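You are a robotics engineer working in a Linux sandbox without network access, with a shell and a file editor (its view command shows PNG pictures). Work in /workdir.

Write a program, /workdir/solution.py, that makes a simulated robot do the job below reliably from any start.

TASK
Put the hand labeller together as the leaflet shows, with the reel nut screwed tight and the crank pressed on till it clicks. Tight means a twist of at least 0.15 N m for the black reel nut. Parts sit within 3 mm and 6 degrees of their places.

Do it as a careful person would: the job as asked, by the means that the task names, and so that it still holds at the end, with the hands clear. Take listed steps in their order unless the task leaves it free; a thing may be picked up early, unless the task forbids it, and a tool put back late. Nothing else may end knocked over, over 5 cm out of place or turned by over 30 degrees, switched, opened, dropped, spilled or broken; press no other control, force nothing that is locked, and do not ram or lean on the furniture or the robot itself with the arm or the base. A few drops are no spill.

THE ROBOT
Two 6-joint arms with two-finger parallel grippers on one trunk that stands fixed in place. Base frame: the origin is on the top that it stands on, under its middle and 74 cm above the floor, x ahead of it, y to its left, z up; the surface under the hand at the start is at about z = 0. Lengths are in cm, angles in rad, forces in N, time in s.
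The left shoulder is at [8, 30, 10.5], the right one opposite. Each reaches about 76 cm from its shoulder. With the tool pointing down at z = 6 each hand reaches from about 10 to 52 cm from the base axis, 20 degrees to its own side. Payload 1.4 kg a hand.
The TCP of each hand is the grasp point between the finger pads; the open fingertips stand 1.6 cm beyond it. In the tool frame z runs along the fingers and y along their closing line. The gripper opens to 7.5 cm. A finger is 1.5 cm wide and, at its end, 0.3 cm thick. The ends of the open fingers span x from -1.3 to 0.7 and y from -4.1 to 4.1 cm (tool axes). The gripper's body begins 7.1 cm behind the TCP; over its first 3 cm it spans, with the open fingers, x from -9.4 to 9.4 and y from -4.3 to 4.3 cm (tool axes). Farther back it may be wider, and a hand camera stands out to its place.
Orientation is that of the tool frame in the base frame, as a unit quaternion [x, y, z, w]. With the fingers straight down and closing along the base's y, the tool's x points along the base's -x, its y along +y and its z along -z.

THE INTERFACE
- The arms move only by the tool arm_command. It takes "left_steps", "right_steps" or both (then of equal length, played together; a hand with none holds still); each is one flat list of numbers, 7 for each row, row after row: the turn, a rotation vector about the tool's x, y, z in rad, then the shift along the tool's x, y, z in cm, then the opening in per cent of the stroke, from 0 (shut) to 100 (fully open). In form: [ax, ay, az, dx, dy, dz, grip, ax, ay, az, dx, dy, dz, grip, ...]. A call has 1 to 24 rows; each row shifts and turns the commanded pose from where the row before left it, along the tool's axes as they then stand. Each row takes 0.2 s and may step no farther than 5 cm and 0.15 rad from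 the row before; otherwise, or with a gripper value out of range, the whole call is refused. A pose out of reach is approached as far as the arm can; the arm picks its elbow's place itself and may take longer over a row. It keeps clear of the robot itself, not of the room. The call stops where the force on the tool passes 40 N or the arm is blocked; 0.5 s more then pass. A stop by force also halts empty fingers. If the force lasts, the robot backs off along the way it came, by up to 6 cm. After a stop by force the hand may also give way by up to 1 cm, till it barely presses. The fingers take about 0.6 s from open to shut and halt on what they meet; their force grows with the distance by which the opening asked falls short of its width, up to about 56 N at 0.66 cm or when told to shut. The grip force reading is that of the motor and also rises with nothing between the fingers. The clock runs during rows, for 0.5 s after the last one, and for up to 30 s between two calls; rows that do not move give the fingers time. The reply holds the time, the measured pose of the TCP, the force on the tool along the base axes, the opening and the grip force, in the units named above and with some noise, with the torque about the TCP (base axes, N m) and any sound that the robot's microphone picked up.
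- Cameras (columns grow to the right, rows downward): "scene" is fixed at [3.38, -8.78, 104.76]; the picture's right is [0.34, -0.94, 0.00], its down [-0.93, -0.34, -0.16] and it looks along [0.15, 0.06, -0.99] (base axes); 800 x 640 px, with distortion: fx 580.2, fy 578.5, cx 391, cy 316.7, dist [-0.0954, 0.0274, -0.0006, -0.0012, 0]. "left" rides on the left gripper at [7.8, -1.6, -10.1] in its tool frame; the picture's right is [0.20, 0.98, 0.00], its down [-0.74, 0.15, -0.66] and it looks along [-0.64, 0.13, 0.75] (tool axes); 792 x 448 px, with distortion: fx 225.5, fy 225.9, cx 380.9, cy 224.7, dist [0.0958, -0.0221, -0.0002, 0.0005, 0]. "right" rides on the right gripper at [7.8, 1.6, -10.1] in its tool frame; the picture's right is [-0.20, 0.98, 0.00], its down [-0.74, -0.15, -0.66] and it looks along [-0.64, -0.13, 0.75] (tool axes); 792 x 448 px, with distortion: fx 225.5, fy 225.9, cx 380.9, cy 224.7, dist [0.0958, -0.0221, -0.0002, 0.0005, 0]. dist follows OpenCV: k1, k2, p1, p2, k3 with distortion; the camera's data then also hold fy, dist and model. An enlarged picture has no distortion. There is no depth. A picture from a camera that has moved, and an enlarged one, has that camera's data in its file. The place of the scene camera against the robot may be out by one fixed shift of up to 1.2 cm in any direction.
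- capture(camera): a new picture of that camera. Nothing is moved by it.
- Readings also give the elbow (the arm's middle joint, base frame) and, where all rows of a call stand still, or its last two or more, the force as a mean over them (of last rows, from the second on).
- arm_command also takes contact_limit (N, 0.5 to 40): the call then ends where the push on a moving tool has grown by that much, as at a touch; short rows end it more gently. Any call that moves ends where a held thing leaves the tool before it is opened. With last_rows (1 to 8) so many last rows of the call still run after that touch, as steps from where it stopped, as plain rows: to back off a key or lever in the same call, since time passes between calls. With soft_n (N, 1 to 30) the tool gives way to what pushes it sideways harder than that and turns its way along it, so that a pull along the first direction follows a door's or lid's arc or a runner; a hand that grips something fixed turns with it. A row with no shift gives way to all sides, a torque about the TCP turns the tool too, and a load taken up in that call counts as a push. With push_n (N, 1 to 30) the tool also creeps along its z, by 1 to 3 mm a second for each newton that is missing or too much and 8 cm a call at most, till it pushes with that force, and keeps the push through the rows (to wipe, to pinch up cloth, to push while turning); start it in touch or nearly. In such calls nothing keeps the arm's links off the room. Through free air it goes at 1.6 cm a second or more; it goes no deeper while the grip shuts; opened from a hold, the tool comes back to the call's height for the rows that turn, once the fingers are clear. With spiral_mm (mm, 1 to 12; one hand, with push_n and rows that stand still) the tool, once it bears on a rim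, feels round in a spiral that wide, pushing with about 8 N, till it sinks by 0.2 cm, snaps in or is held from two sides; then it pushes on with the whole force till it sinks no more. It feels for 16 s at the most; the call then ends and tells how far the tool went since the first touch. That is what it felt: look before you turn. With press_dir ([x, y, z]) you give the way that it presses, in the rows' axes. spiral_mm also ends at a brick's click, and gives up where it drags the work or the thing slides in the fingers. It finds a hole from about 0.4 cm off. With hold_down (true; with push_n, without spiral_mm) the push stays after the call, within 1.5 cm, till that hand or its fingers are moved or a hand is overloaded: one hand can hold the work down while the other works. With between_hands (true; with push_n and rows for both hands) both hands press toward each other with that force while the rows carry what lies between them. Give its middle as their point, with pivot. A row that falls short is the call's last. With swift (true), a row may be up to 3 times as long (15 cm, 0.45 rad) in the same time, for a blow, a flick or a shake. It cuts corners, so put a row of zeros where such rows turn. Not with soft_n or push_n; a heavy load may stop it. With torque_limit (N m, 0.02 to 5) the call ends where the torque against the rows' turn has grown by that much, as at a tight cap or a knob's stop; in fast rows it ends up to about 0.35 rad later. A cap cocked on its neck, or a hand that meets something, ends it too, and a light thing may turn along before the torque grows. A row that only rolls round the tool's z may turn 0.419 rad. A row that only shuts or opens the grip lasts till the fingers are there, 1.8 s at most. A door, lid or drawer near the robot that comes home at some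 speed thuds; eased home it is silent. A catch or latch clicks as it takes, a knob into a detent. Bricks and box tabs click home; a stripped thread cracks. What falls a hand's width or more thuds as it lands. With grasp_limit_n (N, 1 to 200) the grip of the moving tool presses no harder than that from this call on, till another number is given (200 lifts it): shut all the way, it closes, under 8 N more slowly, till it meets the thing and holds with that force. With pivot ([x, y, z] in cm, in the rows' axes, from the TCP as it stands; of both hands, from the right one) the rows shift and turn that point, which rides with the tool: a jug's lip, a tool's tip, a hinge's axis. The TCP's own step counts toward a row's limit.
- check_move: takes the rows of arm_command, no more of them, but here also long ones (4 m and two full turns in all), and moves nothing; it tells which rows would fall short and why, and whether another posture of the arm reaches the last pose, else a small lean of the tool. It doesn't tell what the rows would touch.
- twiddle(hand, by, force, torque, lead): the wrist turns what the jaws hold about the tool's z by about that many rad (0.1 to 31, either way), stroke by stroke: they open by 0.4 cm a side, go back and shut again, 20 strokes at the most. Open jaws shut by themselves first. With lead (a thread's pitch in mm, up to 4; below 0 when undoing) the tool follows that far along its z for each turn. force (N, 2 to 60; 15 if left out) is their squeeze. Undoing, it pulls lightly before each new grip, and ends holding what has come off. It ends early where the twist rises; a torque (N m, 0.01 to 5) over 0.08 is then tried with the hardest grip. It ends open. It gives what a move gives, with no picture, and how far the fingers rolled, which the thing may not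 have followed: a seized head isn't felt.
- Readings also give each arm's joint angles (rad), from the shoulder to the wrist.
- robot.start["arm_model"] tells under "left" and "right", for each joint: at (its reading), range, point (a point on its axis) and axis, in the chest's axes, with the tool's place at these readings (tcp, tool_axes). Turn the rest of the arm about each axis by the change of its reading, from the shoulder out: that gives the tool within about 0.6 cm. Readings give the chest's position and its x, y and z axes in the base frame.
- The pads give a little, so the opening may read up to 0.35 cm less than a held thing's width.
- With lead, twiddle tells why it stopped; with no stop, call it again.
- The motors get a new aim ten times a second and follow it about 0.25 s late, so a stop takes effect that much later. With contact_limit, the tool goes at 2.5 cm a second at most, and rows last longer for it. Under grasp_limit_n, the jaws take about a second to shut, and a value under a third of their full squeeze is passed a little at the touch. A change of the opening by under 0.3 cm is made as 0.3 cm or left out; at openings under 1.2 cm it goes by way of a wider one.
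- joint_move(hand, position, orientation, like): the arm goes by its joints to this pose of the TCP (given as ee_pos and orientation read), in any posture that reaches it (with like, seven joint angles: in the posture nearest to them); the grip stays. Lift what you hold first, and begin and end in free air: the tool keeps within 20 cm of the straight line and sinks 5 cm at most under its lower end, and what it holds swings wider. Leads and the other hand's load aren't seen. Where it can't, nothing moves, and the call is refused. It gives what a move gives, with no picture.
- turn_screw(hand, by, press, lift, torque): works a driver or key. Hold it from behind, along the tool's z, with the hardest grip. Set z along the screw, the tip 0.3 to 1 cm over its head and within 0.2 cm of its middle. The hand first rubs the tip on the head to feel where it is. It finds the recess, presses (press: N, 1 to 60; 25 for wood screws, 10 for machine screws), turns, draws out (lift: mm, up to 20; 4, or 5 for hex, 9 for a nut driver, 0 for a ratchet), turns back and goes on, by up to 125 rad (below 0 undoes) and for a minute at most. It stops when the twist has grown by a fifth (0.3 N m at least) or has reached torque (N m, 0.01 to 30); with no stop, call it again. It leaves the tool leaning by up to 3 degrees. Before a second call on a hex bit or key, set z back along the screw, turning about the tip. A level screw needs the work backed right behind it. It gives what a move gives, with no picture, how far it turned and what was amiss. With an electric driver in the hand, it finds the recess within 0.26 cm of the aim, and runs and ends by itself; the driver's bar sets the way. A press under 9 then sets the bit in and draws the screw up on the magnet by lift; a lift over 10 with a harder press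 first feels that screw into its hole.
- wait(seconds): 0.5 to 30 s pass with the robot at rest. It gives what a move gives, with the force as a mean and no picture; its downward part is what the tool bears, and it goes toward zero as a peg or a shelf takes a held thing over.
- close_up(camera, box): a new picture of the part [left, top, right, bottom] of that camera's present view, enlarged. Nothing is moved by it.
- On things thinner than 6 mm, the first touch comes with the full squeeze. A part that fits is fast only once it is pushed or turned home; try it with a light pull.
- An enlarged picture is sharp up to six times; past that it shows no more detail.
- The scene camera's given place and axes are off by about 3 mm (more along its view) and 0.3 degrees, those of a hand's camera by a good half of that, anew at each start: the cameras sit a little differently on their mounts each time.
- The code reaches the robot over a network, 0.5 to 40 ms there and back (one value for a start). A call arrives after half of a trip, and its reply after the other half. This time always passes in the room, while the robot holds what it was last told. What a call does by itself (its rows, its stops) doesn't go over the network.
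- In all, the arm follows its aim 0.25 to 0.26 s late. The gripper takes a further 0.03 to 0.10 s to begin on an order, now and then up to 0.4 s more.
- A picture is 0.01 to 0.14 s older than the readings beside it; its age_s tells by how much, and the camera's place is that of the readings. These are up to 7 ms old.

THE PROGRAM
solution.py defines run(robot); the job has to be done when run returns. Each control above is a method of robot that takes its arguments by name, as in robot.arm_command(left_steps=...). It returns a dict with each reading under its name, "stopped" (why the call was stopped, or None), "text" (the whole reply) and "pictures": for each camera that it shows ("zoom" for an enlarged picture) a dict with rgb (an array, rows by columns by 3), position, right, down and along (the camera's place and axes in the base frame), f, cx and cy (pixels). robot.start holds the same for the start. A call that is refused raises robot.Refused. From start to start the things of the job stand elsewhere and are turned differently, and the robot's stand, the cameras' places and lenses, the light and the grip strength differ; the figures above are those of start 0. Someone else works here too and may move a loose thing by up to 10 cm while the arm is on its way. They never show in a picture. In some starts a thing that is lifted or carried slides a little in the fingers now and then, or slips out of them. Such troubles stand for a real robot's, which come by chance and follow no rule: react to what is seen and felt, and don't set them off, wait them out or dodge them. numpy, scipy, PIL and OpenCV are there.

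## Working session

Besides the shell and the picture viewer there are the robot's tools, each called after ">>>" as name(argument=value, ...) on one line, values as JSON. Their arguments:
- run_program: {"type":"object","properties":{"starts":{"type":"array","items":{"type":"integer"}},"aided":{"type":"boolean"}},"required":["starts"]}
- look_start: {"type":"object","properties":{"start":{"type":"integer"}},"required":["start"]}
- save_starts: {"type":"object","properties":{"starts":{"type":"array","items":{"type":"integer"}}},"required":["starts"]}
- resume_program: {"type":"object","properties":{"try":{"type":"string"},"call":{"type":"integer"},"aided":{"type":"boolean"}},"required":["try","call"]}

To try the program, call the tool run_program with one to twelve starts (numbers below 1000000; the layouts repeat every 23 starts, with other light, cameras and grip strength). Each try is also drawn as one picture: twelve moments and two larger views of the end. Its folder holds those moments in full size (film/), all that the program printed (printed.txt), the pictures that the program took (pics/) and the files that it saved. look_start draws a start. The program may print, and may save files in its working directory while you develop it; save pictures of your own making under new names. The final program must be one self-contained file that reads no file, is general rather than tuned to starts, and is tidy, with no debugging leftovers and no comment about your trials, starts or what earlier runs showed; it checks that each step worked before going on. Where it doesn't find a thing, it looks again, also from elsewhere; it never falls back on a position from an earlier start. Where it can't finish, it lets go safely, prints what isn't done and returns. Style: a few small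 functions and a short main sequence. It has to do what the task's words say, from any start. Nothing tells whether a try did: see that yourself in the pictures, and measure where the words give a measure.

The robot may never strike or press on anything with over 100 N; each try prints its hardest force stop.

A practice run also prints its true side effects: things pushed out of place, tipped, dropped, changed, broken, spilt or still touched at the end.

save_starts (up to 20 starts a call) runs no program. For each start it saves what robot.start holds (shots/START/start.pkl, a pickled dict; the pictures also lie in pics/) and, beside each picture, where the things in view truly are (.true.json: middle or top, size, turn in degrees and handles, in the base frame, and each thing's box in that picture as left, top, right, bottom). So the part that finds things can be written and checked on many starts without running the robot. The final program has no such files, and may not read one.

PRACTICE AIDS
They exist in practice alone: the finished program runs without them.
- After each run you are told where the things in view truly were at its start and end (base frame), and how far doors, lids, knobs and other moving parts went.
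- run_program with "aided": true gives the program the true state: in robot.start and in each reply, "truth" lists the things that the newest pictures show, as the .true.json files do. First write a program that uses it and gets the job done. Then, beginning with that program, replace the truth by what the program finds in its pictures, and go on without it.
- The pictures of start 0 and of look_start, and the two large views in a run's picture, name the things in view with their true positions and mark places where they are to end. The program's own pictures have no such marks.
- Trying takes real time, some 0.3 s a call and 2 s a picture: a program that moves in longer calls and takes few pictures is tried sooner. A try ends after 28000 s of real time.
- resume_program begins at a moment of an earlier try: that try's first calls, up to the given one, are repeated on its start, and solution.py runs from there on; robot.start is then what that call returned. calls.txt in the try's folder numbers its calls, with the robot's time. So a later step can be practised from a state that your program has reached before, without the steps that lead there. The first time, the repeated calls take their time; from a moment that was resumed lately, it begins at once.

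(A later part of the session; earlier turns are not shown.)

```bash
cd /workdir; ls; ls -la dev; wc -l dev/*.py
```

```text
dev
pics
runs
shots
solution.py
start0
tab.py
total 236
drwxr-xr-x 2 agent agent  4096 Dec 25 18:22 .
drwxr-xr-x 7 agent agent  4096 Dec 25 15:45 ..
-rw-r--r-- 1 agent agent  2225 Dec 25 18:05 a_geometry.py
-rw-r--r-- 1 agent agent  5953 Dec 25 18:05 b2_parts.py
-rw-r--r-- 1 agent agent  4288 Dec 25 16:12 b_shapes.py
-rw-r--r-- 1 agent agent  2557 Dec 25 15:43 ba.py
-rw-r--r-- 1 agent agent 59099 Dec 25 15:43 basegroups.pkl
-rw-r--r-- 1 agent agent   467 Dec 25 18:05 build.py
-rw-r--r-- 1 agent agent  5393 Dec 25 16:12 c_arm.py
-rw-r--r-- 1 agent agent   236 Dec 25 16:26 core.py
-rw-r--r-- 1 agent agent  9302 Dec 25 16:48 d_vision.py
-rw-r--r-- 1 agent agent  5462 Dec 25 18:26 dbg.py
-rw-r--r-- 1 agent agent  7459 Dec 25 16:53 e_finding.py
-rw-r--r-- 1 agent agent  8188 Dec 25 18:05 f_arm.py
-rw-r--r-- 1 agent agent  1854 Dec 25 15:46 fit_arm_error.py
-rw-r--r-- 1 agent agent  3016 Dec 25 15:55 fit_finger.py
-rw-r--r-- 1 agent agent  3487 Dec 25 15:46 fit_parts.py
-rw-r--r-- 1 agent agent  6657 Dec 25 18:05 g_bench.py
-rw-r--r-- 1 agent agent  4656 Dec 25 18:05 h_travel.py
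-rw-r--r-- 1 agent agent  3767 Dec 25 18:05 i_survey.py
-rw-r--r-- 1 agent agent  7177 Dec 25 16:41 j_plan.py
-rw-r--r-- 1 agent agent  9403 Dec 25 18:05 k_steps.py
-rwxr-xr-x 1 agent agent   303 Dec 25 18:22 l.sh
-rw-r--r-- 1 agent agent  5115 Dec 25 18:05 l_finish.py
-rw-r--r-- 1 agent agent  3280 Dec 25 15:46 lib0.py
-rw-r--r-- 1 agent agent  1109 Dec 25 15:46 lib1.py
-rw-r--r-- 1 agent agent  2393 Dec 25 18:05 m_main.py
-rw-r--r-- 1 agent agent   591 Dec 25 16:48 main_dev.txt
-rw-r--r-- 1 agent agent  1715 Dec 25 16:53 plan_test.py
-rw-r--r-- 1 agent agent  1325 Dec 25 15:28 sheet.py
-rw-r--r-- 1 agent agent   515 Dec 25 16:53 show.py
    76 dev/a_geometry.py
   100 dev/b2_parts.py
    86 dev/b_shapes.py
    43 dev/ba.py
     6 dev/build.py
    98 dev/c_arm.py
     2 dev/core.py
   175 dev/d_vision.py
    87 dev/dbg.py
   132 dev/e_finding.py
   161 dev/f_arm.py
    21 dev/fit_arm_error.py
    42 dev/fit_finger.py
    43 dev/fit_parts.py
   134 dev/g_bench.py
    93 dev/h_travel.py
    76 dev/i_survey.py
   132 dev/j_plan.py
   191 dev/k_steps.py
    94 dev/l_finish.py
    66 dev/lib0.py
    20 dev/lib1.py
    70 dev/m_main.py
    26 dev/plan_test.py
    21 dev/sheet.py
    11 dev/show.py
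  2006 total
```

```bash
cd /workdir/dev; cat a_geometry.py b_shapes.py b2_parts.py
```

```text
import contextlib
import copy
import functools
import itertools

import cv2
import numpy as np
from numpy.linalg import inv, norm
from scipy.ndimage import median_filter
from scipy.optimize import least_squares
from scipy.spatial import ConvexHull
from scipy.spatial.transform import Rotation

# ---------------------------------------------------------------- poses (4 x 4, cm and rad)

X, Y, Z = np.eye(3)
DEG = np.pi / 180
RANDOM = np.random.default_rng(1)


def pose(at=(0, 0, 0), turn=(0, 0, 0)):
    """Pose(s) from a place and a rotation vector."""
    at, turn = np.broadcast_arrays(np.array(at, float), np.array(turn, float))
    out = np.zeros(at.shape[:-1] + (4, 4))
    out[..., :3, :3] = Rotation.from_rotvec(turn.reshape(-1, 3).copy()).as_matrix().reshape(at.shape + (3,))
    out[..., :3, 3], out[..., 3, 3] = at, 1
    return out


def frame(x, y, z, at):
    out = np.eye(4)
    out[:3] = np.column_stack([x, y, z, at])
    return out


def spin(axis, angle):
    return pose(turn=np.multiply.outer(angle, axis))


def turn_of(p):
    return Rotation.from_matrix(p[..., :3, :3]).as_rotvec()


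def place(p, points):
    """Points carried by a pose."""
    return np.asarray(points) @ np.swapaxes(p[..., :3, :3], -1, -2) + (p[:3, 3] if p.ndim == 2 else p[..., None, :3, 3])


def nudge(p, step):
    """A pose turned about its own origin by step[:3] and shifted by step[3:], both along the outer axes."""
    out = pose(turn=step[:3]) @ p
    out[:3, 3] = p[:3, 3] + step[3:]
    return out


def gap(start, goal):
    """The step that nudges start onto goal."""
    return np.r_[turn_of(goal @ inv(start)), goal[:3, 3] - start[:3, 3]]


def unit(v):
    return v / np.maximum(norm(v, axis=-1, keepdims=True), 1e-9)


def angle_between(a, b):
    return np.arctan2(norm(np.cross(a, b), axis=-1), np.sum(a * b, axis=-1))


def levelled(p, height):
    """A pose with the same place and heading seen from above, but upright and at this height."""
    return pose((*p[:2, 3], height), np.arctan2(p[1, 0], p[0, 0]) * Z)


def within(p, points, half_x, half_y):
    """Which points lie over a level rectangle about a pose."""
    return (np.abs((points[..., :2] - p[:2, 3]) @ p[:2, :2]) < (half_x, half_y)).all(-1)


# ---------------------------------------------------------------- shapes

class Solid:
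    """A convex body; its edges count by weight in a fit. An inner one stands for a bore or a mark on another."""

    def __init__(self, points, weight=1.0, inner=False):
        self.points, self.weight, self.inner = np.array(points, float), weight, inner
        hull = ConvexHull(self.points)
        self.planes = np.unique(hull.equations.round(5), axis=0)
        face, corner = np.nonzero(hull.neighbors > np.arange(len(hull.simplices))[:, None])
        normals = hull.equations[np.stack([face, hull.neighbors[face, corner]], 1), :3]
        ends = np.stack([hull.simplices[face, (corner + k) % 3] for k in (1, 2)], 1)
        bend = angle_between(normals[:, 0], normals[:, 1])
        self.ends, self.normals, self.sharp = ends[bend > 0.01], normals[bend > 0.01], bend[bend > 0.01] > 50 * DEG
        self.middle = (self.points.min(0) + self.points.max(0)) / 2
        self.half, self.radius = np.ptp(self.points, axis=0) / 2, norm(self.points - self.middle, axis=1).max()

    def outline(self, eye, spacing):
        """Evenly spread points, with their directions, on the edges that show from eye."""
        facing = np.einsum("eki,ei->ek", self.normals, eye - self.points[self.ends[:, 0]]) > 0.05
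        ends = self.ends[(facing[:, 0] != facing[:, 1]) | (facing.all(1) & self.sharp)]
        start, span = self.points[ends[:, 0]], self.points[ends[:, 1]] - self.points[ends[:, 0]]
        length = norm(span, axis=1)
        count = np.floor(length / spacing + np.arange(len(ends)) * 0.618 % 1).astype(int)
        edge = np.repeat(np.arange(len(ends)), count)
        share = (np.arange(len(edge)) - (np.cumsum(count) - count)[edge] + 0.5) / count[edge]
        self.last = ends[edge], share  # DEV
        return start[edge] + share[:, None] * span[edge], unit(span[edge])

    def hides(self, points, eye, margin):
        """Which points lie behind this body, grown by margin, as seen from eye."""
        rays = eye - points
        near = norm(np.cross(self.middle - points, unit(rays)), axis=1) < self.radius + margin
        out = np.zeros(len(points), bool)
        depth = points[near] @ self.planes[:, :3].T + self.planes[:, 3] - margin
        rate = rays[near] @ self.planes[:, :3].T
        cross = -depth / np.where(np.abs(rate) < 1e-9, 1e-9, rate)
        out[near] = np.where(rate < 0, cross, 0).max(1, initial=0) < np.where(rate >= 0, cross, 1).min(1, initial=1)
        return out

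    def distance(self, points):
        return (points @ self.planes[:, :3].T + self.planes[:, 3]).max(-1)


def lathe(profile, at=(0, 0), sides=40, **looks):
    """A body of revolution about z from (radius, height) pairs."""
    a = np.arange(sides) * 2 * np.pi / sides
    return Solid([(at[0] + r * c, at[1] + r * s, z) for r, z in profile for c, s in zip(np.cos(a), np.sin(a))], **looks)


def drum(radius, low, high, at=(0, 0), **looks):
    return lathe([(radius, low), (radius, high)], at, **looks)


def bore(radius, low, high, at=(0, 0)):
    return drum(radius, low, high, at, inner=True)


def prism(corners, low, high, **looks):
    return Solid([(x, y, z) for z in (low, high) for x, y in corners], **looks)


def box(xs, ys, zs, rounding=0.0, **looks):
    corners = np.array(list(itertools.product(xs, ys, zs)), float)
    if not rounding:
        return Solid(corners, **looks)
    outward = np.sign(corners - corners.mean(0))
    ball = unit(np.array([d for d in itertools.product(range(4), repeat=3) if sum(d) == 3], float))
    return Solid((corners[:, None] + rounding * outward[:, None] * (ball - 1)).reshape(-1, 3), **looks)


def moved(shape, at):
    return [Solid(place(at, solid.points), solid.weight, solid.inner) for solid in shape]


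def gaps(balls, bodies, far=3.0):
    """The least distance, up to far, from balls (x, y, z, radius) to each solid of bodies (shape, pose)."""
    balls, out = balls.reshape(-1, 4), []
    for shape, at in bodies:
        local = place(inv(at), balls[:, :3])
        for solid in (s for s in shape if not s.inner):
            near = (np.abs(local - solid.middle) < solid.half + balls[:, 3:] + far).all(1)
            out.append((solid.distance(local[near]) - balls[near, 3]).min(initial=far))
    return np.array(out)


# ---------------------------------------------------------------- the labeller, its board and the leaflet

def pin(at, radius, top):
    return lathe([(radius, 1.2), (radius, top - 0.35), (radius - 0.12, top)], at, sides=20, weight=2.0)


def flanged(radius, thickness, boss, height, hole):
    return [drum(radius, 0, thickness), drum(boss, thickness, height), bore(hole, 0, height)]


def rounded(radius, low, high, rounding, at):
    corner = [(rounding * (1 - np.sin(a)), rounding * (1 - np.cos(a))) for a in np.linspace(0, np.pi / 2, 4)]
    return lathe([(radius - r, z) for r, rise in corner for z in (low + rise, high - rise)], at, sides=24)


def flip(height):
    return pose((0, 0, height), np.pi * X)


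BOARD_TOP, BASE_FOOT, BASE_TOP = 0.8, 1.1, 1.2
SPINDLE, DRUM_PIN, SPOOL_PIN, SLOT = (-7.8, 1.2), (6.8, 3.0), (0.0, 4.2), (3.6, -4.0)
ROLLER_PINS, NEST_PINS = ((0.4, -1.8), (-3.6, -5.2)), ((7.8, -4.8), (10.6, -4.8))
PLATE_STAND = pose((6, 11, BOARD_TOP))
SPINS = spin(Z, np.arange(24) * 15 * DEG)
ONLY = np.eye(4)[None]

BOARD = [box((-33, 33), (-15, 15), (0, BOARD_TOP)), box((3.8, 8.2), (10.2, 11.8), (BOARD_TOP, 1.6)),
         box((26.35, 27.15), (-1.5, 0.5), (BOARD_TOP, 2.0))]
BASE = [box((-13, 13), (-7.5, 7.5), (0, BASE_TOP), 0.15), drum(0.5, BASE_TOP, 4.9, SPINDLE, sides=20, weight=2.0),
        lathe([(0.4, 4.9), (0.4, 6.25), (0.28, 6.6)], SPINDLE, sides=20, weight=2.0), pin(DRUM_PIN, 0.5, 3.9),
        pin(SPOOL_PIN, 0.4, 4.5), *(pin(at, 0.3, 4.4) for at in ROLLER_PINS), *(pin(at, 0.3, 2.5) for at in NEST_PINS),
        box((1.6, 5.6), (-4.65, -3.35), (BASE_TOP, 2.27), weight=2.0),
        box((2.05, 5.15), (-4.2, -3.8), (BASE_TOP, 2.27), weight=2.0, inner=True)]
SURROUNDINGS = [Solid([(x, y, z) for x in (-27, 27) for y, z in ((17.4, 0), (36.4, 26.5), (40, 0))]),
                box((57, 90), (-70, 70), (0, 90)), box((-90, -60), (-70, 70), (0, 25))]


class Kind:
    """What is known of a kind of part, in its own frame (origin under its middle, z up as it is fitted).

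    colour is that of the first solid; a grip is (point between the pads, width, headings in degrees);
    rests are the turns (degrees about x and y) in which it can lie; twins are the poses that look alike.
    """

    def __init__(self, name, shape, colour, grips, rests, twins=SPINS):
        self.name, self.shape, self.colour, self.grips, self.twins = name, shape, np.array(colour, float), grips, twins
        self.points = np.vstack([solid.points for solid in shape if not solid.inner])
        self.middle = (self.points.min(0) + self.points.max(0)) / 2
        self.radius = norm(self.points - self.middle, axis=1).max()
        self.round = len(twins) >= len(SPINS)
        self.rests = [spin(X, x * DEG) @ spin(Y, y * DEG) for x, y in rests]
        for rest in self.rests:
            rest[:3, 3] = -np.r_[place(rest, self.middle)[:2], place(rest, self.points)[:, 2].min()]


def either_way_up(twins, height):
    return np.concatenate([twins, flip(height) @ twins])


ROLLER = Kind("white roller", [drum(0.9, 0, 2.8), bore(0.33, 0, 2.8)], (245, 240, 215),
              [((0, 0, 1.6), 1.8, [0])], [(0, 0), (90, 0)], either_way_up(SPINS, 2.8))
NEST = Kind("orange nest",
            [box((-2.2, 2.2), (-1.45, -0.05), (0, 1.6)), *(bore(0.35, 0, 1.6, (x, -0.75)) for x in (-1.4, 1.4)),
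             *(prism([(0, -0.05), (0, 0.2), (1.2 * s, 1.45), (2.2 * s, 1.45), (2.2 * s, -0.05)], 0, 1.6) for s in (-1, 1))],
            (212, 126, 58), [((0, -0.2, 0.95), 4.4, [90, 270])], [(0, 0), (90, 0), (-90, 0), (0, 90), (0, -90)],
            np.array([np.eye(4), pose((0, 0, 1.6), np.pi * Y)]))
PLATE = Kind("peel plate", [box((-1.5, 1.5), (-0.15, 0.15), (0, 3.4))], (170, 170, 160),
             [((0, 0, 2.5), 0.3, [0])], [(90, 0), (0, 0)], either_way_up(SPINS[::12], 3.4))
HUB = Kind("grey hub", flanged(4.2, 0.3, 1.2, 2.6, 0.53), (140, 141, 133),
           [((0, 0, 1.6), 2.4, [0])], [(0, 0), (142.5, 0), (180, 0)])
ROLL = Kind("label roll", [drum(2.9, 0, 2.2), bore(1.45, 0, 2.2), bore(1.25, 0, 2.2)], (232, 222, 180),
            [((0, 0, 1.15), 5.8, [0])], [(0, 0), (90, 0)], either_way_up(SPINS, 2.2))
COVER = Kind("red cover", flanged(4.2, 0.26, 1.2, 1.4, 0.53), (190, 88, 76),
             [((0, 0, 1.15), 2.4, [0])], [(0, 0), (180, 0)])
NUT = Kind("black nut", [drum(1.3, 0, 1.3), bore(0.43, 0, 1.3)], (60, 60, 56),
           [((0, 0, 0.9), 2.6, [0])], [(0, 0), (90, 0)], either_way_up(SPINS, 1.3))
SPOOL = Kind("blue spool", flanged(2.6, 0.3, 1.1, 2.9, 0.43), (49, 80, 127),
             [((0, 0, 1.8), 2.2, [0])], [(0, 0), (120, 0), (180, 0)])
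DRUM = Kind("black drum", [drum(2.2, 0.1, 2.7), drum(1.2, 0, 2.8), lathe([(0.5, 2.8), (0.5, 3.65), (0.38, 4.0)], sides=20)],
            (51, 51, 47), [((0, 0, 3.5), 1.0, [0]), ((0, 0, 1.5), 4.4, [0])], [(0, 0), (90, 0), (144, 0)])
CRANK = Kind("crank", [rounded(0.8, 1.8, 4.0, 0.3, (3.8, 0)), box((-1.1, 4.6), (-0.85, 0.85), (1.2, 1.7), 0.15),
                       drum(1.1, 0, 1.2), bore(0.53, 0, 1.2)], (55, 55, 52),
             [((0, 0, 0.85), 2.2, [0, 180]), ((3.8, 0, 3.0), 1.6, range(0, 360, 30))], [(94, 0), (-94, 0), (0, 0)], ONLY)
WOOD, GREEN, TABLE = np.array([(160, 145, 115), (82, 117, 80), (188, 184, 168)], float)


class Step:
    """A step of the leaflet: the part, its seat in the base's frame, and how far above that it meets what takes it."""

    def __init__(self, kind, over, height, entry):
        self.kind, self.seat, self.travel = kind, pose((*over, height)), entry - height


JOB = [*(Step(ROLLER, at, BASE_TOP, 4.4) for at in ROLLER_PINS), Step(NEST, (9.2, -4.05), BASE_TOP, 2.5),
       Step(PLATE, SLOT, BASE_TOP, 2.27), Step(HUB, SPINDLE, BASE_TOP, 6.6), Step(ROLL, SPINDLE, 1.5, 3.8),
       Step(COVER, SPINDLE, 3.8, 6.6), Step(NUT, SPINDLE, 5.95, 6.6), Step(SPOOL, SPOOL_PIN, BASE_TOP, 4.5),
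       Step(DRUM, DRUM_PIN, BASE_TOP, 3.9), Step(CRANK, DRUM_PIN, 4.1, 5.2)]
NUT_SEAT, CRANK_SEAT = pose((*SPINDLE, 5.2)), pose((*DRUM_PIN, 4.0))
```

```bash
cd /workdir/dev; cat c_arm.py d_vision.py e_finding.py
```

```text
# ---------------------------------------------------------------- the arm's kinematics and bulk

HANDS = ("left", "right")
SIDE = {"left": 1, "right": -1}
SHOULDER = {hand: np.array([6.0, 30.0 * side, 10.5]) for hand, side in SIDE.items()}
LINKS = [((0, 0, 0), Z), ((2, 0, 0), Y), ((0, 0, 26.4), Y), ((-6, 0, 24.5), Y), ((0, 0, 7.4), X), ((0, 0, 0), Z)]
MASSES = [(1, (0, 0, 13), 1.5), (2, (-5, 0, 13), 1.0), (3, (-2, 0, 4), 0.45), (4, (0, 0, 2), 0.4), (5, (1, 0, 7), 0.7)]
TOOL = pose((4.4, 0, 16.65))
LOWEST = np.array([-2.58, -1.53, 0.04, -1.536, -1.536, -2.059])
HIGHEST = np.array([2.58, 2.05, 3.05, 1.536, 1.536, 2.059])
STROKE = 7.5


def link_poses(hand, q):
    """The frames of the six joints and of the tool, for joint angles (... x 6)."""
    frames = [pose(SHOULDER[hand])]
    for k, (offset, axis) in enumerate(LINKS):
        frames.append(frames[-1] @ pose(offset, np.multiply.outer(q[..., k], axis)))
    return frames[1:] + [frames[-1] @ TOOL]


def joints_for(hand, tool, offsets=0.0):
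    """Joint angles for tool pose(s), and how far (rad) they stay from every limit; below zero: out of reach."""
    wrist = (tool @ inv(TOOL))[..., :3, 3] - SHOULDER[hand]
    swing = np.arctan2(wrist[..., 1], wrist[..., 0])
    local = spin(Z, -swing) @ tool
    pitch = np.arctan2(local[..., 0, 2], local[..., 2, 2]) % (2 * np.pi)
    yaw = -np.arcsin(np.clip(local[..., 1, 2], -1, 1))
    rest = spin(X, -yaw) @ spin(Y, -pitch) @ local
    out = np.hypot(wrist[..., 0], wrist[..., 1]) - 2 - 7.4 * np.sin(pitch)
    up = wrist[..., 2] - 7.4 * np.cos(pitch)
    upper, fore = 26.4, np.hypot(6, 24.5)
    cosine = (out ** 2 + up ** 2 - upper ** 2 - fore ** 2) / (2 * upper * fore)
    bend = np.arccos(np.clip(cosine, -1, 1))
    lift = np.arctan2(out, up) - np.arctan2(fore * np.sin(bend), upper + fore * np.cos(bend))
    elbow = bend + np.arctan2(6, 24.5)
    q = np.stack([swing, lift, elbow, pitch - lift - elbow, yaw, np.arctan2(rest[..., 1, 0], rest[..., 0, 0])], -1)
    return q, np.minimum(np.minimum(q - offsets - LOWEST, HIGHEST - q + offsets).min(-1), 2 * (0.97 - cosine))


def weight_torques(hand, q):
    """What the arm's own weight asks of joints two to five (N m)."""
    frames, torques = link_poses(hand, q), np.zeros(q.shape)
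    for link, middle, mass in MASSES:
        for joint in range(1, link + 1):
            lever = (frames[link] @ np.r_[middle, 1])[..., :3] - frames[joint][..., :3, 3]
            torques[..., joint] += np.sum(np.cross(lever, -0.0981 * mass * Z) * (frames[joint][..., :3, :3] @ LINKS[joint][1]), -1)
    return torques[..., 1:5]


def pointing(at, heading, lean=0.0):
    """Tool pose(s) with the fingers down, the camera behind them as seen along heading, leaning that way by lean."""
    return pose(at) @ spin(Z, heading) @ spin(Y, np.pi - lean)


def finger_shape(width):
    """Both fingers as the hand's camera sees them, in the tool's frame."""
    pad = [(x, y, z) for x, z in ((-0.57, 1.58), (0.52, 1.58), (1.1, -5.8), (-5.4, -5.8), (-1.96, 0)) for y in (0, 0.12)]
    knee = [(x, y, -1.14) for x in (0.71, -2.4) for y in (0.12, 0.61)]
    tip = [(x, y, z) for x, z in ((-0.55, 1.58), (0.5, 1.58), (-1.76, 0)) for y in (0.12, 0.29)]
    root = [(x, y, z) for x in (-4.9, 1.08) for y in (0.12, 2.35) for z in (-5.8, -6.5)]
    fingers = [Solid(np.add(points, (0, width / 2 + 0.015, 0)) * (1, side, 1), weight)
               for side in (1, -1) for points, weight in ((pad, 1), (tip + knee, 1), (knee + root, 0))]
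    return fingers + [box((-9, 1.3), (-4.6, 4.6), (-10, -6.7), weight=0)]


def hand_balls(width, side):
    """Balls (x, y, z, radius) that fill the gripper and its camera, in the tool's frame."""
    balls = []
    for z in (1.58, 1.1, 0.6, 0, -0.7, -1.5, -2.4, -3.4, -4.4, -5.3, -6.2):
        back = np.interp(z, (-6.2, -5.3, -3.6, 0, 1.58), (-8, -6, -4.2, -2, -0.6))
        front, thick = np.interp(z, (-5.8, 1.58), (1.1, 0.6)), np.interp(z, (-5.9, -1.15, 1.58), (2.3, 0.6, 0.3))
        radius = 0.07 * (1.58 - z)
        for x in np.linspace(back, front, 2 + int((front - back) / (0.45 + 2 * radius))):
            balls += [(x, s * (width / 2 + y), z, radius) for s in (1, -1) for y in (radius, thick)]
    balls += [(x, y, -8.4, 1.8) for x in np.linspace(-8.2, 0, 5) for y in np.linspace(-3.3, 3.3, 4)]
    balls += [(-4.4, 0, -12, 3.4), (-8.3, 0, -11.8, 2.4), (1.5, -0.6 * side, -12.3, 1.2), (4.8, -1.1 * side, -11.6, 1.2)]
    return np.array(balls + [(8.3, -1.6 * side, -10.7, 2.0)])


def carried(poses, balls):
    """Balls carried by each of several poses."""
    points = place(poses, balls[:, :3])
    return np.concatenate([points, np.broadcast_to(balls[:, 3:], points.shape[:-1] + (1,))], -1)


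def arm_balls(frames):
    """Balls that fill the upper arm, and balls that fill the forearm and wrist, for link_poses' frames."""
    upper = carried(frames[1], np.array([(0, 2, 0, 3.8), (0, -2, 0, 3.8)] + [(0, 0, z, 3.9) for z in range(3, 28, 3)]))
    fore = carried(frames[2], np.array([(-6, 0, z, 4.5) for z in np.linspace(2, 24.5, 7)]))
    return upper, np.concatenate([fore, carried(frames[3], np.array([(0, 0, 3.5, 4.8), (0, 0, 7.4, 4.6)]))], -2)


STAND = [drum(5.0, 0, 2.5, sides=12), drum(2.5, 0, 90, sides=12),
         *(drum(4.2, 0, 8, SHOULDER[hand][:2], sides=12) for hand in HANDS),
         *(box((2.4, 9.6), np.add(SHOULDER[hand][1], (-10, 10)), (0, 0.5)) for hand in HANDS)]


# ---------------------------------------------------------------- fitting shapes to pictures

class View:
    """An enlarged (undistorted) picture with its camera's pose, and the bodies that may hide things in it."""

    def __init__(self, picture, camera=None, screens=()):
        self.camera = camera_pose(picture) if camera is None else camera
        self.f, self.centre = picture["f"], np.array([picture["cx"], picture["cy"]])
        self.image, self.screens = picture["rgb"].astype(np.float32), list(screens)
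        self.size = np.array(self.image.shape[1::-1])
        self.slopes = {}

    def behind(self, screens):
        """The same view with more bodies that may hide things."""
        view = copy.copy(self)
        view.screens = self.screens + screens
        return view

    def project(self, points):
        local = place(inv(self.camera), points)
        return self.f * local[..., :2] / np.maximum(local[..., 2:], 1e-3) + self.centre

    def scale(self, at):
        """Pixels per cm at a pose."""
        return self.f / norm(at[:3, 3] - self.camera[:3, 3])

    def ray(self, pixels):
        flat = (np.asarray(pixels, float) - self.centre) / self.f
        return np.concatenate([flat, np.ones_like(flat[..., :1])], -1) @ self.camera[:3, :3].T

    def on_level(self, pixels, height):
        ray = self.ray(pixels)
        return self.camera[:3, 3] + ray * (height - self.camera[2, 3]) / ray[..., 2:]

    def holds(self, pixels, border=3):
        return ((pixels > border) & (pixels < self.size - 1 - border)).all(-1)

    def edge_strength(self, pixels, normals, level):
        """Colour change across the normals at pixels (points x steps x 2), in units of the picture's grain."""
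        if level not in self.slopes:
            image = self.image
            for _ in range(level):
                image = cv2.pyrDown(image)
            image = cv2.GaussianBlur(image, (0, 0), 0.8)
            gx, gy = cv2.Sobel(image, -1, 1, 0), cv2.Sobel(image, -1, 0, 1)
            self.slopes[level] = gx, gy, np.median(norm(gx[::3, ::3], axis=2)) + 1.5
        gx, gy, grain = self.slopes[level]
        at = (pixels / 2 ** level).astype(np.float32)
        gx, gy = (cv2.remap(g, at, None, cv2.INTER_LINEAR) for g in (gx, gy))
        nx, ny = normals.T[:, :, None, None].astype(np.float32)
        across, along = norm(gx * nx + gy * ny, axis=2), norm(gy * nx - gx * ny, axis=2)
        return np.maximum(across - along, 0) * self.holds(pixels) / grain


def camera_pose(picture):
    axes = Rotation.from_matrix(np.column_stack([picture["right"], picture["down"], picture["along"]]))
    return pose(picture["position"], axes.as_rotvec())


def enlarge(robot, name, camera, points=None):
    """An enlarged picture of the part of a camera's view that holds these points, or of all of it."""
    lens = robot.start["pictures"][name]
    size = np.array(lens["rgb"].shape[1::-1])
    low, high = np.zeros(2), size
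    if points is not None:
        local = place(inv(camera), points)
        flat = np.clip(local[:, :2] / np.maximum(local[:, 2:], 0.1), -1.6, 1.6)
        square = np.sum(flat ** 2, 1, keepdims=True)
        pixels = flat * (1 + lens["dist"][0] * square + lens["dist"][1] * square ** 2) * lens["f"] + (lens["cx"], lens["cy"])
        low, high = np.clip(pixels.min(0), 0, size), np.clip(pixels.max(0), 0, size)
    half = size / 2 * np.clip(1.1 * ((high - low) / size).max(), 1 / 6, 1)
    middle = np.clip((low + high) / 2, half, size - half)
    return robot.close_up(camera=name, box=[int(v) for v in np.r_[middle - half, middle + half]])["pictures"]["zoom"]


def around(middle, radius):
    return middle + radius * np.vstack([np.eye(3), -np.eye(3)])


def contour(view, shape, at, spacing):
    """The visible edge points of a shape at a pose: places and directions in its own frame, and weights."""
    eye = place(inv(at), view.camera[:3, 3])
    found = [solid.outline(eye, spacing * min(1.0, solid.radius ** 0.5) if solid.weight else np.inf) for solid in shape]
    points, tangents = (np.concatenate(part) for part in zip(*found))
    owner = np.repeat(np.arange(len(shape)), [len(p) for p, _ in found])
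    world = place(at, points)
    keep = view.holds(view.project(world)) & (norm(np.cross(tangents, unit(eye - points)), axis=1) > 0.15)
    for index, solid in enumerate(shape):
        keep &= ~solid.hides(points, eye, -0.01) | (owner == index)
    for solids, where, margin in view.screens:
        back = inv(where)
        for solid in solids:
            keep &= ~solid.hides(place(back, world), place(back, view.camera[:3, 3]), margin)
    view.last = owner[keep], np.concatenate([s.last[0] for s in shape])[keep], np.concatenate([s.last[1] for s in shape])[keep]  # DEV
    return points[keep], tangents[keep], np.array([solid.weight for solid in shape])[owner[keep]]


class Matches:
    """The picture's edges found within reach (cm) across a shape's contour."""

    STEPS = np.arange(-9, 10)

    def __init__(self, view, shape, at, reach, spacing):
        self.view = view
        self.points, tangents, self.weights = contour(view, shape, at, spacing)
        world = place(at, self.points)
        self.pixels = view.project(world)
        along = unit(view.project(world + 0.01 * tangents @ at[:3, :3].T) - self.pixels)
        self.normals = along[:, ::-1] * [1, -1]
        self.offsets = self.strength = np.zeros((len(world), len(self.STEPS) - 2))
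        self.stride = 1.0
        if len(world):
            self.stride = max(0.7, reach * view.f / np.median(norm(world - view.camera[:3, 3], axis=1)) / 8)
            line = self.pixels[:, None] + self.stride * self.STEPS[:, None] * self.normals[:, None]
            s = view.edge_strength(line, self.normals, int(np.clip(np.log2(self.stride) + 0.2, 0, 4)))
            before, here, after = s[:, :-2], s[:, 1:-1], s[:, 2:]
            self.offsets = self.stride * (self.STEPS[1:-1] + 0.5 * (before - after) / np.minimum(before - 2 * here + after, -1e-6))
            self.strength = ((here > before) & (here >= after)) * here ** 2 / (here ** 2 + 25)
            self.strength *= np.sqrt(here / (here.max(1, keepdims=True) + 1e-6))

    def pull(self, at, width):
        """Per point: the way (pixels) to the likely edge, the trust in it, and how a step of the pose moves it."""
        world = place(at, self.points)
        shift = np.sum((self.view.project(world) - self.pixels) * self.normals, 1)
        miss = self.offsets - shift[:, None]
        chance = self.strength * np.exp(-0.5 * (miss / (width * self.stride)) ** 2)
        total = chance.sum(1)
        local = place(inv(self.view.camera), world)
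        slope = np.column_stack([self.normals, -np.sum(self.normals * local[:, :2], 1) / local[:, 2]])
        slope = (self.view.f / local[:, 2:] * slope) @ self.view.camera[:3, :3].T
        jacobian = np.hstack([np.cross(world - at[:3, 3], slope), slope])
        return (chance * miss).sum(1) / (total + 1e-9), total / (total + 0.15), jacobian


class Fit:
    """A fitted pose with its covariance, and the share (score) of the contour's weight that lies on edges."""

    def __init__(self, at, cov, score, seen):
        self.at, self.cov, self.score, self.seen = at, cov, score, seen


def fit(views, shape, prior, cov, reaches, start=None, spacing=None):
    """The pose near prior that lays the shape's contour on the edges of the pictures."""
    at, belief = (prior if start is None else start), inv(cov)
    for reach in reaches:
        matches = [Matches(view, shape, at, reach, spacing or min(0.3, 12 / view.scale(at))) for view in views]
        for width in (4, 3, 2, 1.5, 1, 0.8, 0.8):
            information, wanted = belief.copy(), belief @ gap(at, prior)
            for match in matches:
                miss, trust, jacobian = match.pull(at, width)
                weighted = jacobian.T * (0.1 * trust * match.weights / (width * match.stride) ** 2)
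                information += weighted @ jacobian
                wanted += weighted @ miss
            at = nudge(at, np.linalg.solve(information, wanted))
    seen = sum(match.weights.sum() for match in matches)
    found = sum(match.pull(at, 0.8)[1] @ match.weights for match in matches)
    return Fit(at, inv(information), found / (seen + 1e-6), seen)


def spread(turn, shift, lever=np.zeros(3)):
    """A covariance from the spreads of turn (rad) and shift (cm), each one number or three, of a point at lever."""
    carry = np.eye(6)
    carry[3:, :3] = np.cross(lever, np.eye(3)).T
    return carry @ np.diag(np.r_[np.ones(3) * turn, np.ones(3) * shift] ** 2) @ carry.T


def best_fit(views, shape, priors, cov, reaches, keep=3, jitters=0):
    """Fit roughly from each of several poses, and from random ones about them, then finely from the best."""
    steps = np.vstack([np.zeros(6), 0.7 * RANDOM.multivariate_normal(np.zeros(6), cov, jitters)])
    spacing = np.clip(30 / views[0].scale(priors[0]), 0.2, max(0.4, max(solid.radius for solid in shape) / 15))
    rough = [(fit(views, shape, prior, cov, reaches[:1], nudge(prior, step), spacing), prior) for prior in priors for step in steps]
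    rough.sort(key=lambda pair: -pair[0].score)
    return max((fit(views, shape, prior, cov, reaches[1:], first.at) for first, prior in rough[:keep]), key=lambda f: f.score)


# ---------------------------------------------------------------- finding things by their colour

def likeness(colours, colour, darker=0.3, brighter=0.25, tint=0.06):
    """How well (0 to 1) colours match a colour, given how much darker, brighter or tinted they may look."""
    seen, wanted = np.log(colours + 15), np.log(colour + 15)
    bright = (seen - wanted).mean(-1)
    hue = norm(seen - wanted - bright[..., None], axis=-1) / (tint * (1 + 6 * np.std(wanted, axis=-1) * 3 ** 0.5))
    return np.exp(-0.5 * (hue ** 2 + (bright / np.where(bright < 0, darker, brighter)) ** 2))


class Map:
    """A picture redrawn as the table seen from straight above, without what the robot (balls) hides."""

    CELL, LEVEL = 0.25, 1.6
    GRID = np.stack(np.meshgrid(np.arange(-4, 64, CELL), np.arange(-60, 60, CELL), LEVEL, indexing="ij"), -1)[:, :, 0]

    def __init__(self, view, balls):
        self.view = view
        hidden = np.zeros(view.image.shape[:2], np.uint8)
        for ball in balls[place(inv(view.camera), balls[:, :3])[:, 2] > balls[:, 3] + 1]:
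            radius = (ball[3] + 0.8) * view.f / norm(ball[:3] - view.camera[:3, 3])
            cv2.circle(hidden, view.project(ball[:3]).astype(int).tolist(), int(radius), 1, -1)
        pixels = view.project(self.GRID).astype(np.float32)
        self.shown = view.holds(pixels) & (cv2.remap(hidden, pixels, None, cv2.INTER_NEAREST) == 0)
        self.colours = cv2.remap(view.image, pixels, None, cv2.INTER_LINEAR) + 1

    def slab(self, tint, half_x, half_y, headings, height):
        """The pose of the rectangle within whose rim a tint (weights of log red, green, blue) stands out most."""
        tinted = np.log(self.colours + 15) @ tint
        tinted = np.where(self.shown, np.clip(tinted - np.median(tinted[self.shown]), -0.25, 0.25), 0).astype(np.float32)
        reach = int((np.hypot(half_x, half_y) + 3) / self.CELL)
        cells = np.stack(np.mgrid[-reach:reach + 1, -reach:reach + 1], -1) * self.CELL
        found = []
        for heading in headings:
            core, inner, outer = (within(spin(Z, heading), cells, half_x + d, half_y + d) for d in (-2, 0, 2))
            kernel = (inner & ~core) / (inner & ~core).sum() - (outer & ~inner) / (outer & ~inner).sum()
            match = cv2.filter2D(tinted, -1, kernel, borderType=cv2.BORDER_CONSTANT)
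            found.append((match.max(), *self.GRID[np.unravel_index(match.argmax(), match.shape)][:2], heading))
        _, x, y, heading = max(found)
        return pose((x, y, height), heading * Z)

    def balance(self, board, base):
        """Take the light's colour and unevenness out, and leave out the leaflet and the robot's stand."""
        ground = np.where(within(board, self.GRID, 33, 15)[..., None], WOOD, TABLE)
        ground[within(base, self.GRID, 13, 7.5)] = GREEN
        self.shown &= ~within(board @ pose((0, 40, 0)), self.GRID, 25, 23) & (norm(self.GRID[..., :2], axis=2) > 5.5)
        self.shown &= within(board, self.GRID, 54, 35)
        for shoulder in SHOULDER.values():
            self.shown &= ~within(pose(shoulder), self.GRID, 4, 10.5)
        light = self.colours / ground
        light[~self.shown] = np.median(light[self.shown], axis=0) if self.shown.any() else 1
        self.colours /= cv2.resize(median_filter(light[3::6, 3::6], (13, 13, 1)), self.shown.shape[::-1])
        bare = likeness(self.colours, ground, 0.1, 0.06, 0.03)
        rim = within(board, self.GRID, 34, 16) & ~within(board, self.GRID, 32, 14)
        bare[rim] = np.maximum(*(likeness(self.colours[rim], colour, 0.1, 0.06, 0.03) for colour in (WOOD, TABLE)))
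        self.odd = (1 - bare) * self.shown

    def spots(self, kind, taken, most=6):
        """Places, the likeliest first, where a patch of the kind's colour and size stands out on all sides."""
        like = likeness(self.colours, kind.colour) * self.odd
        size = kind.shape[0].half[0] / self.CELL
        disc = cv2.getStructuringElement(cv2.MORPH_ELLIPSE, (2 * int(size) + 1,) * 2)
        rim = cv2.GaussianBlur(like + 0.3 * ~self.shown, (0, 0), 0.2 * size)
        ring = [np.roll(rim, ((1.3 * size + 3) * way[:2, 0]).round().astype(int), (0, 1)) for way in SPINS[::2]]
        contrast = cv2.filter2D(like, -1, disc / disc.sum()) - np.percentile(ring, 70, axis=0)
        for middle, radius in taken:
            contrast[norm((self.GRID - middle)[..., :2], axis=2) < radius] = 0
        while most and contrast.max() > 0.06:
            spot = self.GRID[np.unravel_index(contrast.argmax(), contrast.shape)]
            contrast[norm(self.GRID - spot, axis=2) < kind.shape[0].radius + 1] = 0
            most -= 1
            yield spot

    def cells(self, points):
        cells = (self.view.on_level(self.view.project(points), self.LEVEL) - self.GRID[0, 0])[:, :2] / self.CELL
        return tuple(np.clip(cells.round().astype(int), 0, np.array(self.shown.shape) - 1).T)

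    def shows(self, point):
        return self.shown[self.cells(around(point, 1.5))].all()

    def agreement(self, kind, at):
        """How well the colours within the outline of a part's first solid match the part."""
        solid = kind.shape[0]
        cells = self.cells(place(at, solid.middle + 0.7 * (solid.points - solid.middle)))
        return (likeness(self.colours[cells], kind.colour) * self.odd[cells]).mean()


def identify(view, kind, spot, ground, effort=1):
    """The best fit of a part, resting in any of its ways, that shows its first solid at spot."""
    fits = []
    for rest in kind.rests:
        upright = kind.round and abs(rest[2, 2]) > 0.99
        poses = SPINS[:1 if upright else None:2] @ rest
        middles = place(poses, kind.shape[0].middle[None])[:, 0]
        poses[:, :3, 3] += view.on_level(view.project(spot), ground + middles[0, 2]) - middles
        off = 0.3 + 0.2 * kind.shape[0].radius
        cov = spread((0.18, 0.18, 0.3), (off, off, 0.4))
        fits.append(best_fit([view], kind.shape, poses, cov, (1.5 * off, 0.5, 0.25, 0.12), 4, effort * (12 if upright else 1)))
    return max(fits, key=lambda f: f.score + 0.07 * (f is fits[0]))


def unspun(kind, at, like):
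    """A round part's pose, turned about its own axis to be most like another."""
    turn = inv(at) @ like
    return at @ spin(Z, kind.round * np.arctan2(turn[1, 0] - turn[0, 1], turn[0, 0] + turn[1, 1]))


def laid_flat(kind, at, ground):
    """The pose nearest to at in which a part rests on a level surface."""
    ups = np.array([(rest @ twin)[2, :3] for rest in kind.rests for twin in kind.twins]) @ at[:3, :3].T
    up = ups[ups[:, 2].argmax()]
    flat = spin(unit(np.cross(up, Z)), angle_between(up, Z)) @ at
    flat[:2, 3] += (place(at, kind.middle) - place(flat, kind.middle))[:2]
    flat[2, 3] += ground - place(flat, kind.points)[:, 2].min()
    return flat


def track(views, kind, at, cov):
    """Fit a part in one view after the other; the score is that of the last."""
    for view in views:
        reach = np.clip(np.trace(cov[3:, 3:]) ** 0.5 + kind.radius * np.trace(cov[:3, :3]) ** 0.5 / 3, 0.25, 1.2)
        found = best_fit([view], kind.shape, [at], cov, np.geomspace(reach, 0.07, 4), jitters=int(15 * reach))
        at = found.at = unspun(kind, found.at, at)
        cov = found.cov + spread(0.2 * DEG, (0.05, 0.05, 0.025))
    return found


def likelier(plain, free):
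    """The fit with the tighter prior, unless the other is clearly better."""
    return plain if plain.score > free.score - 0.06 else free
```

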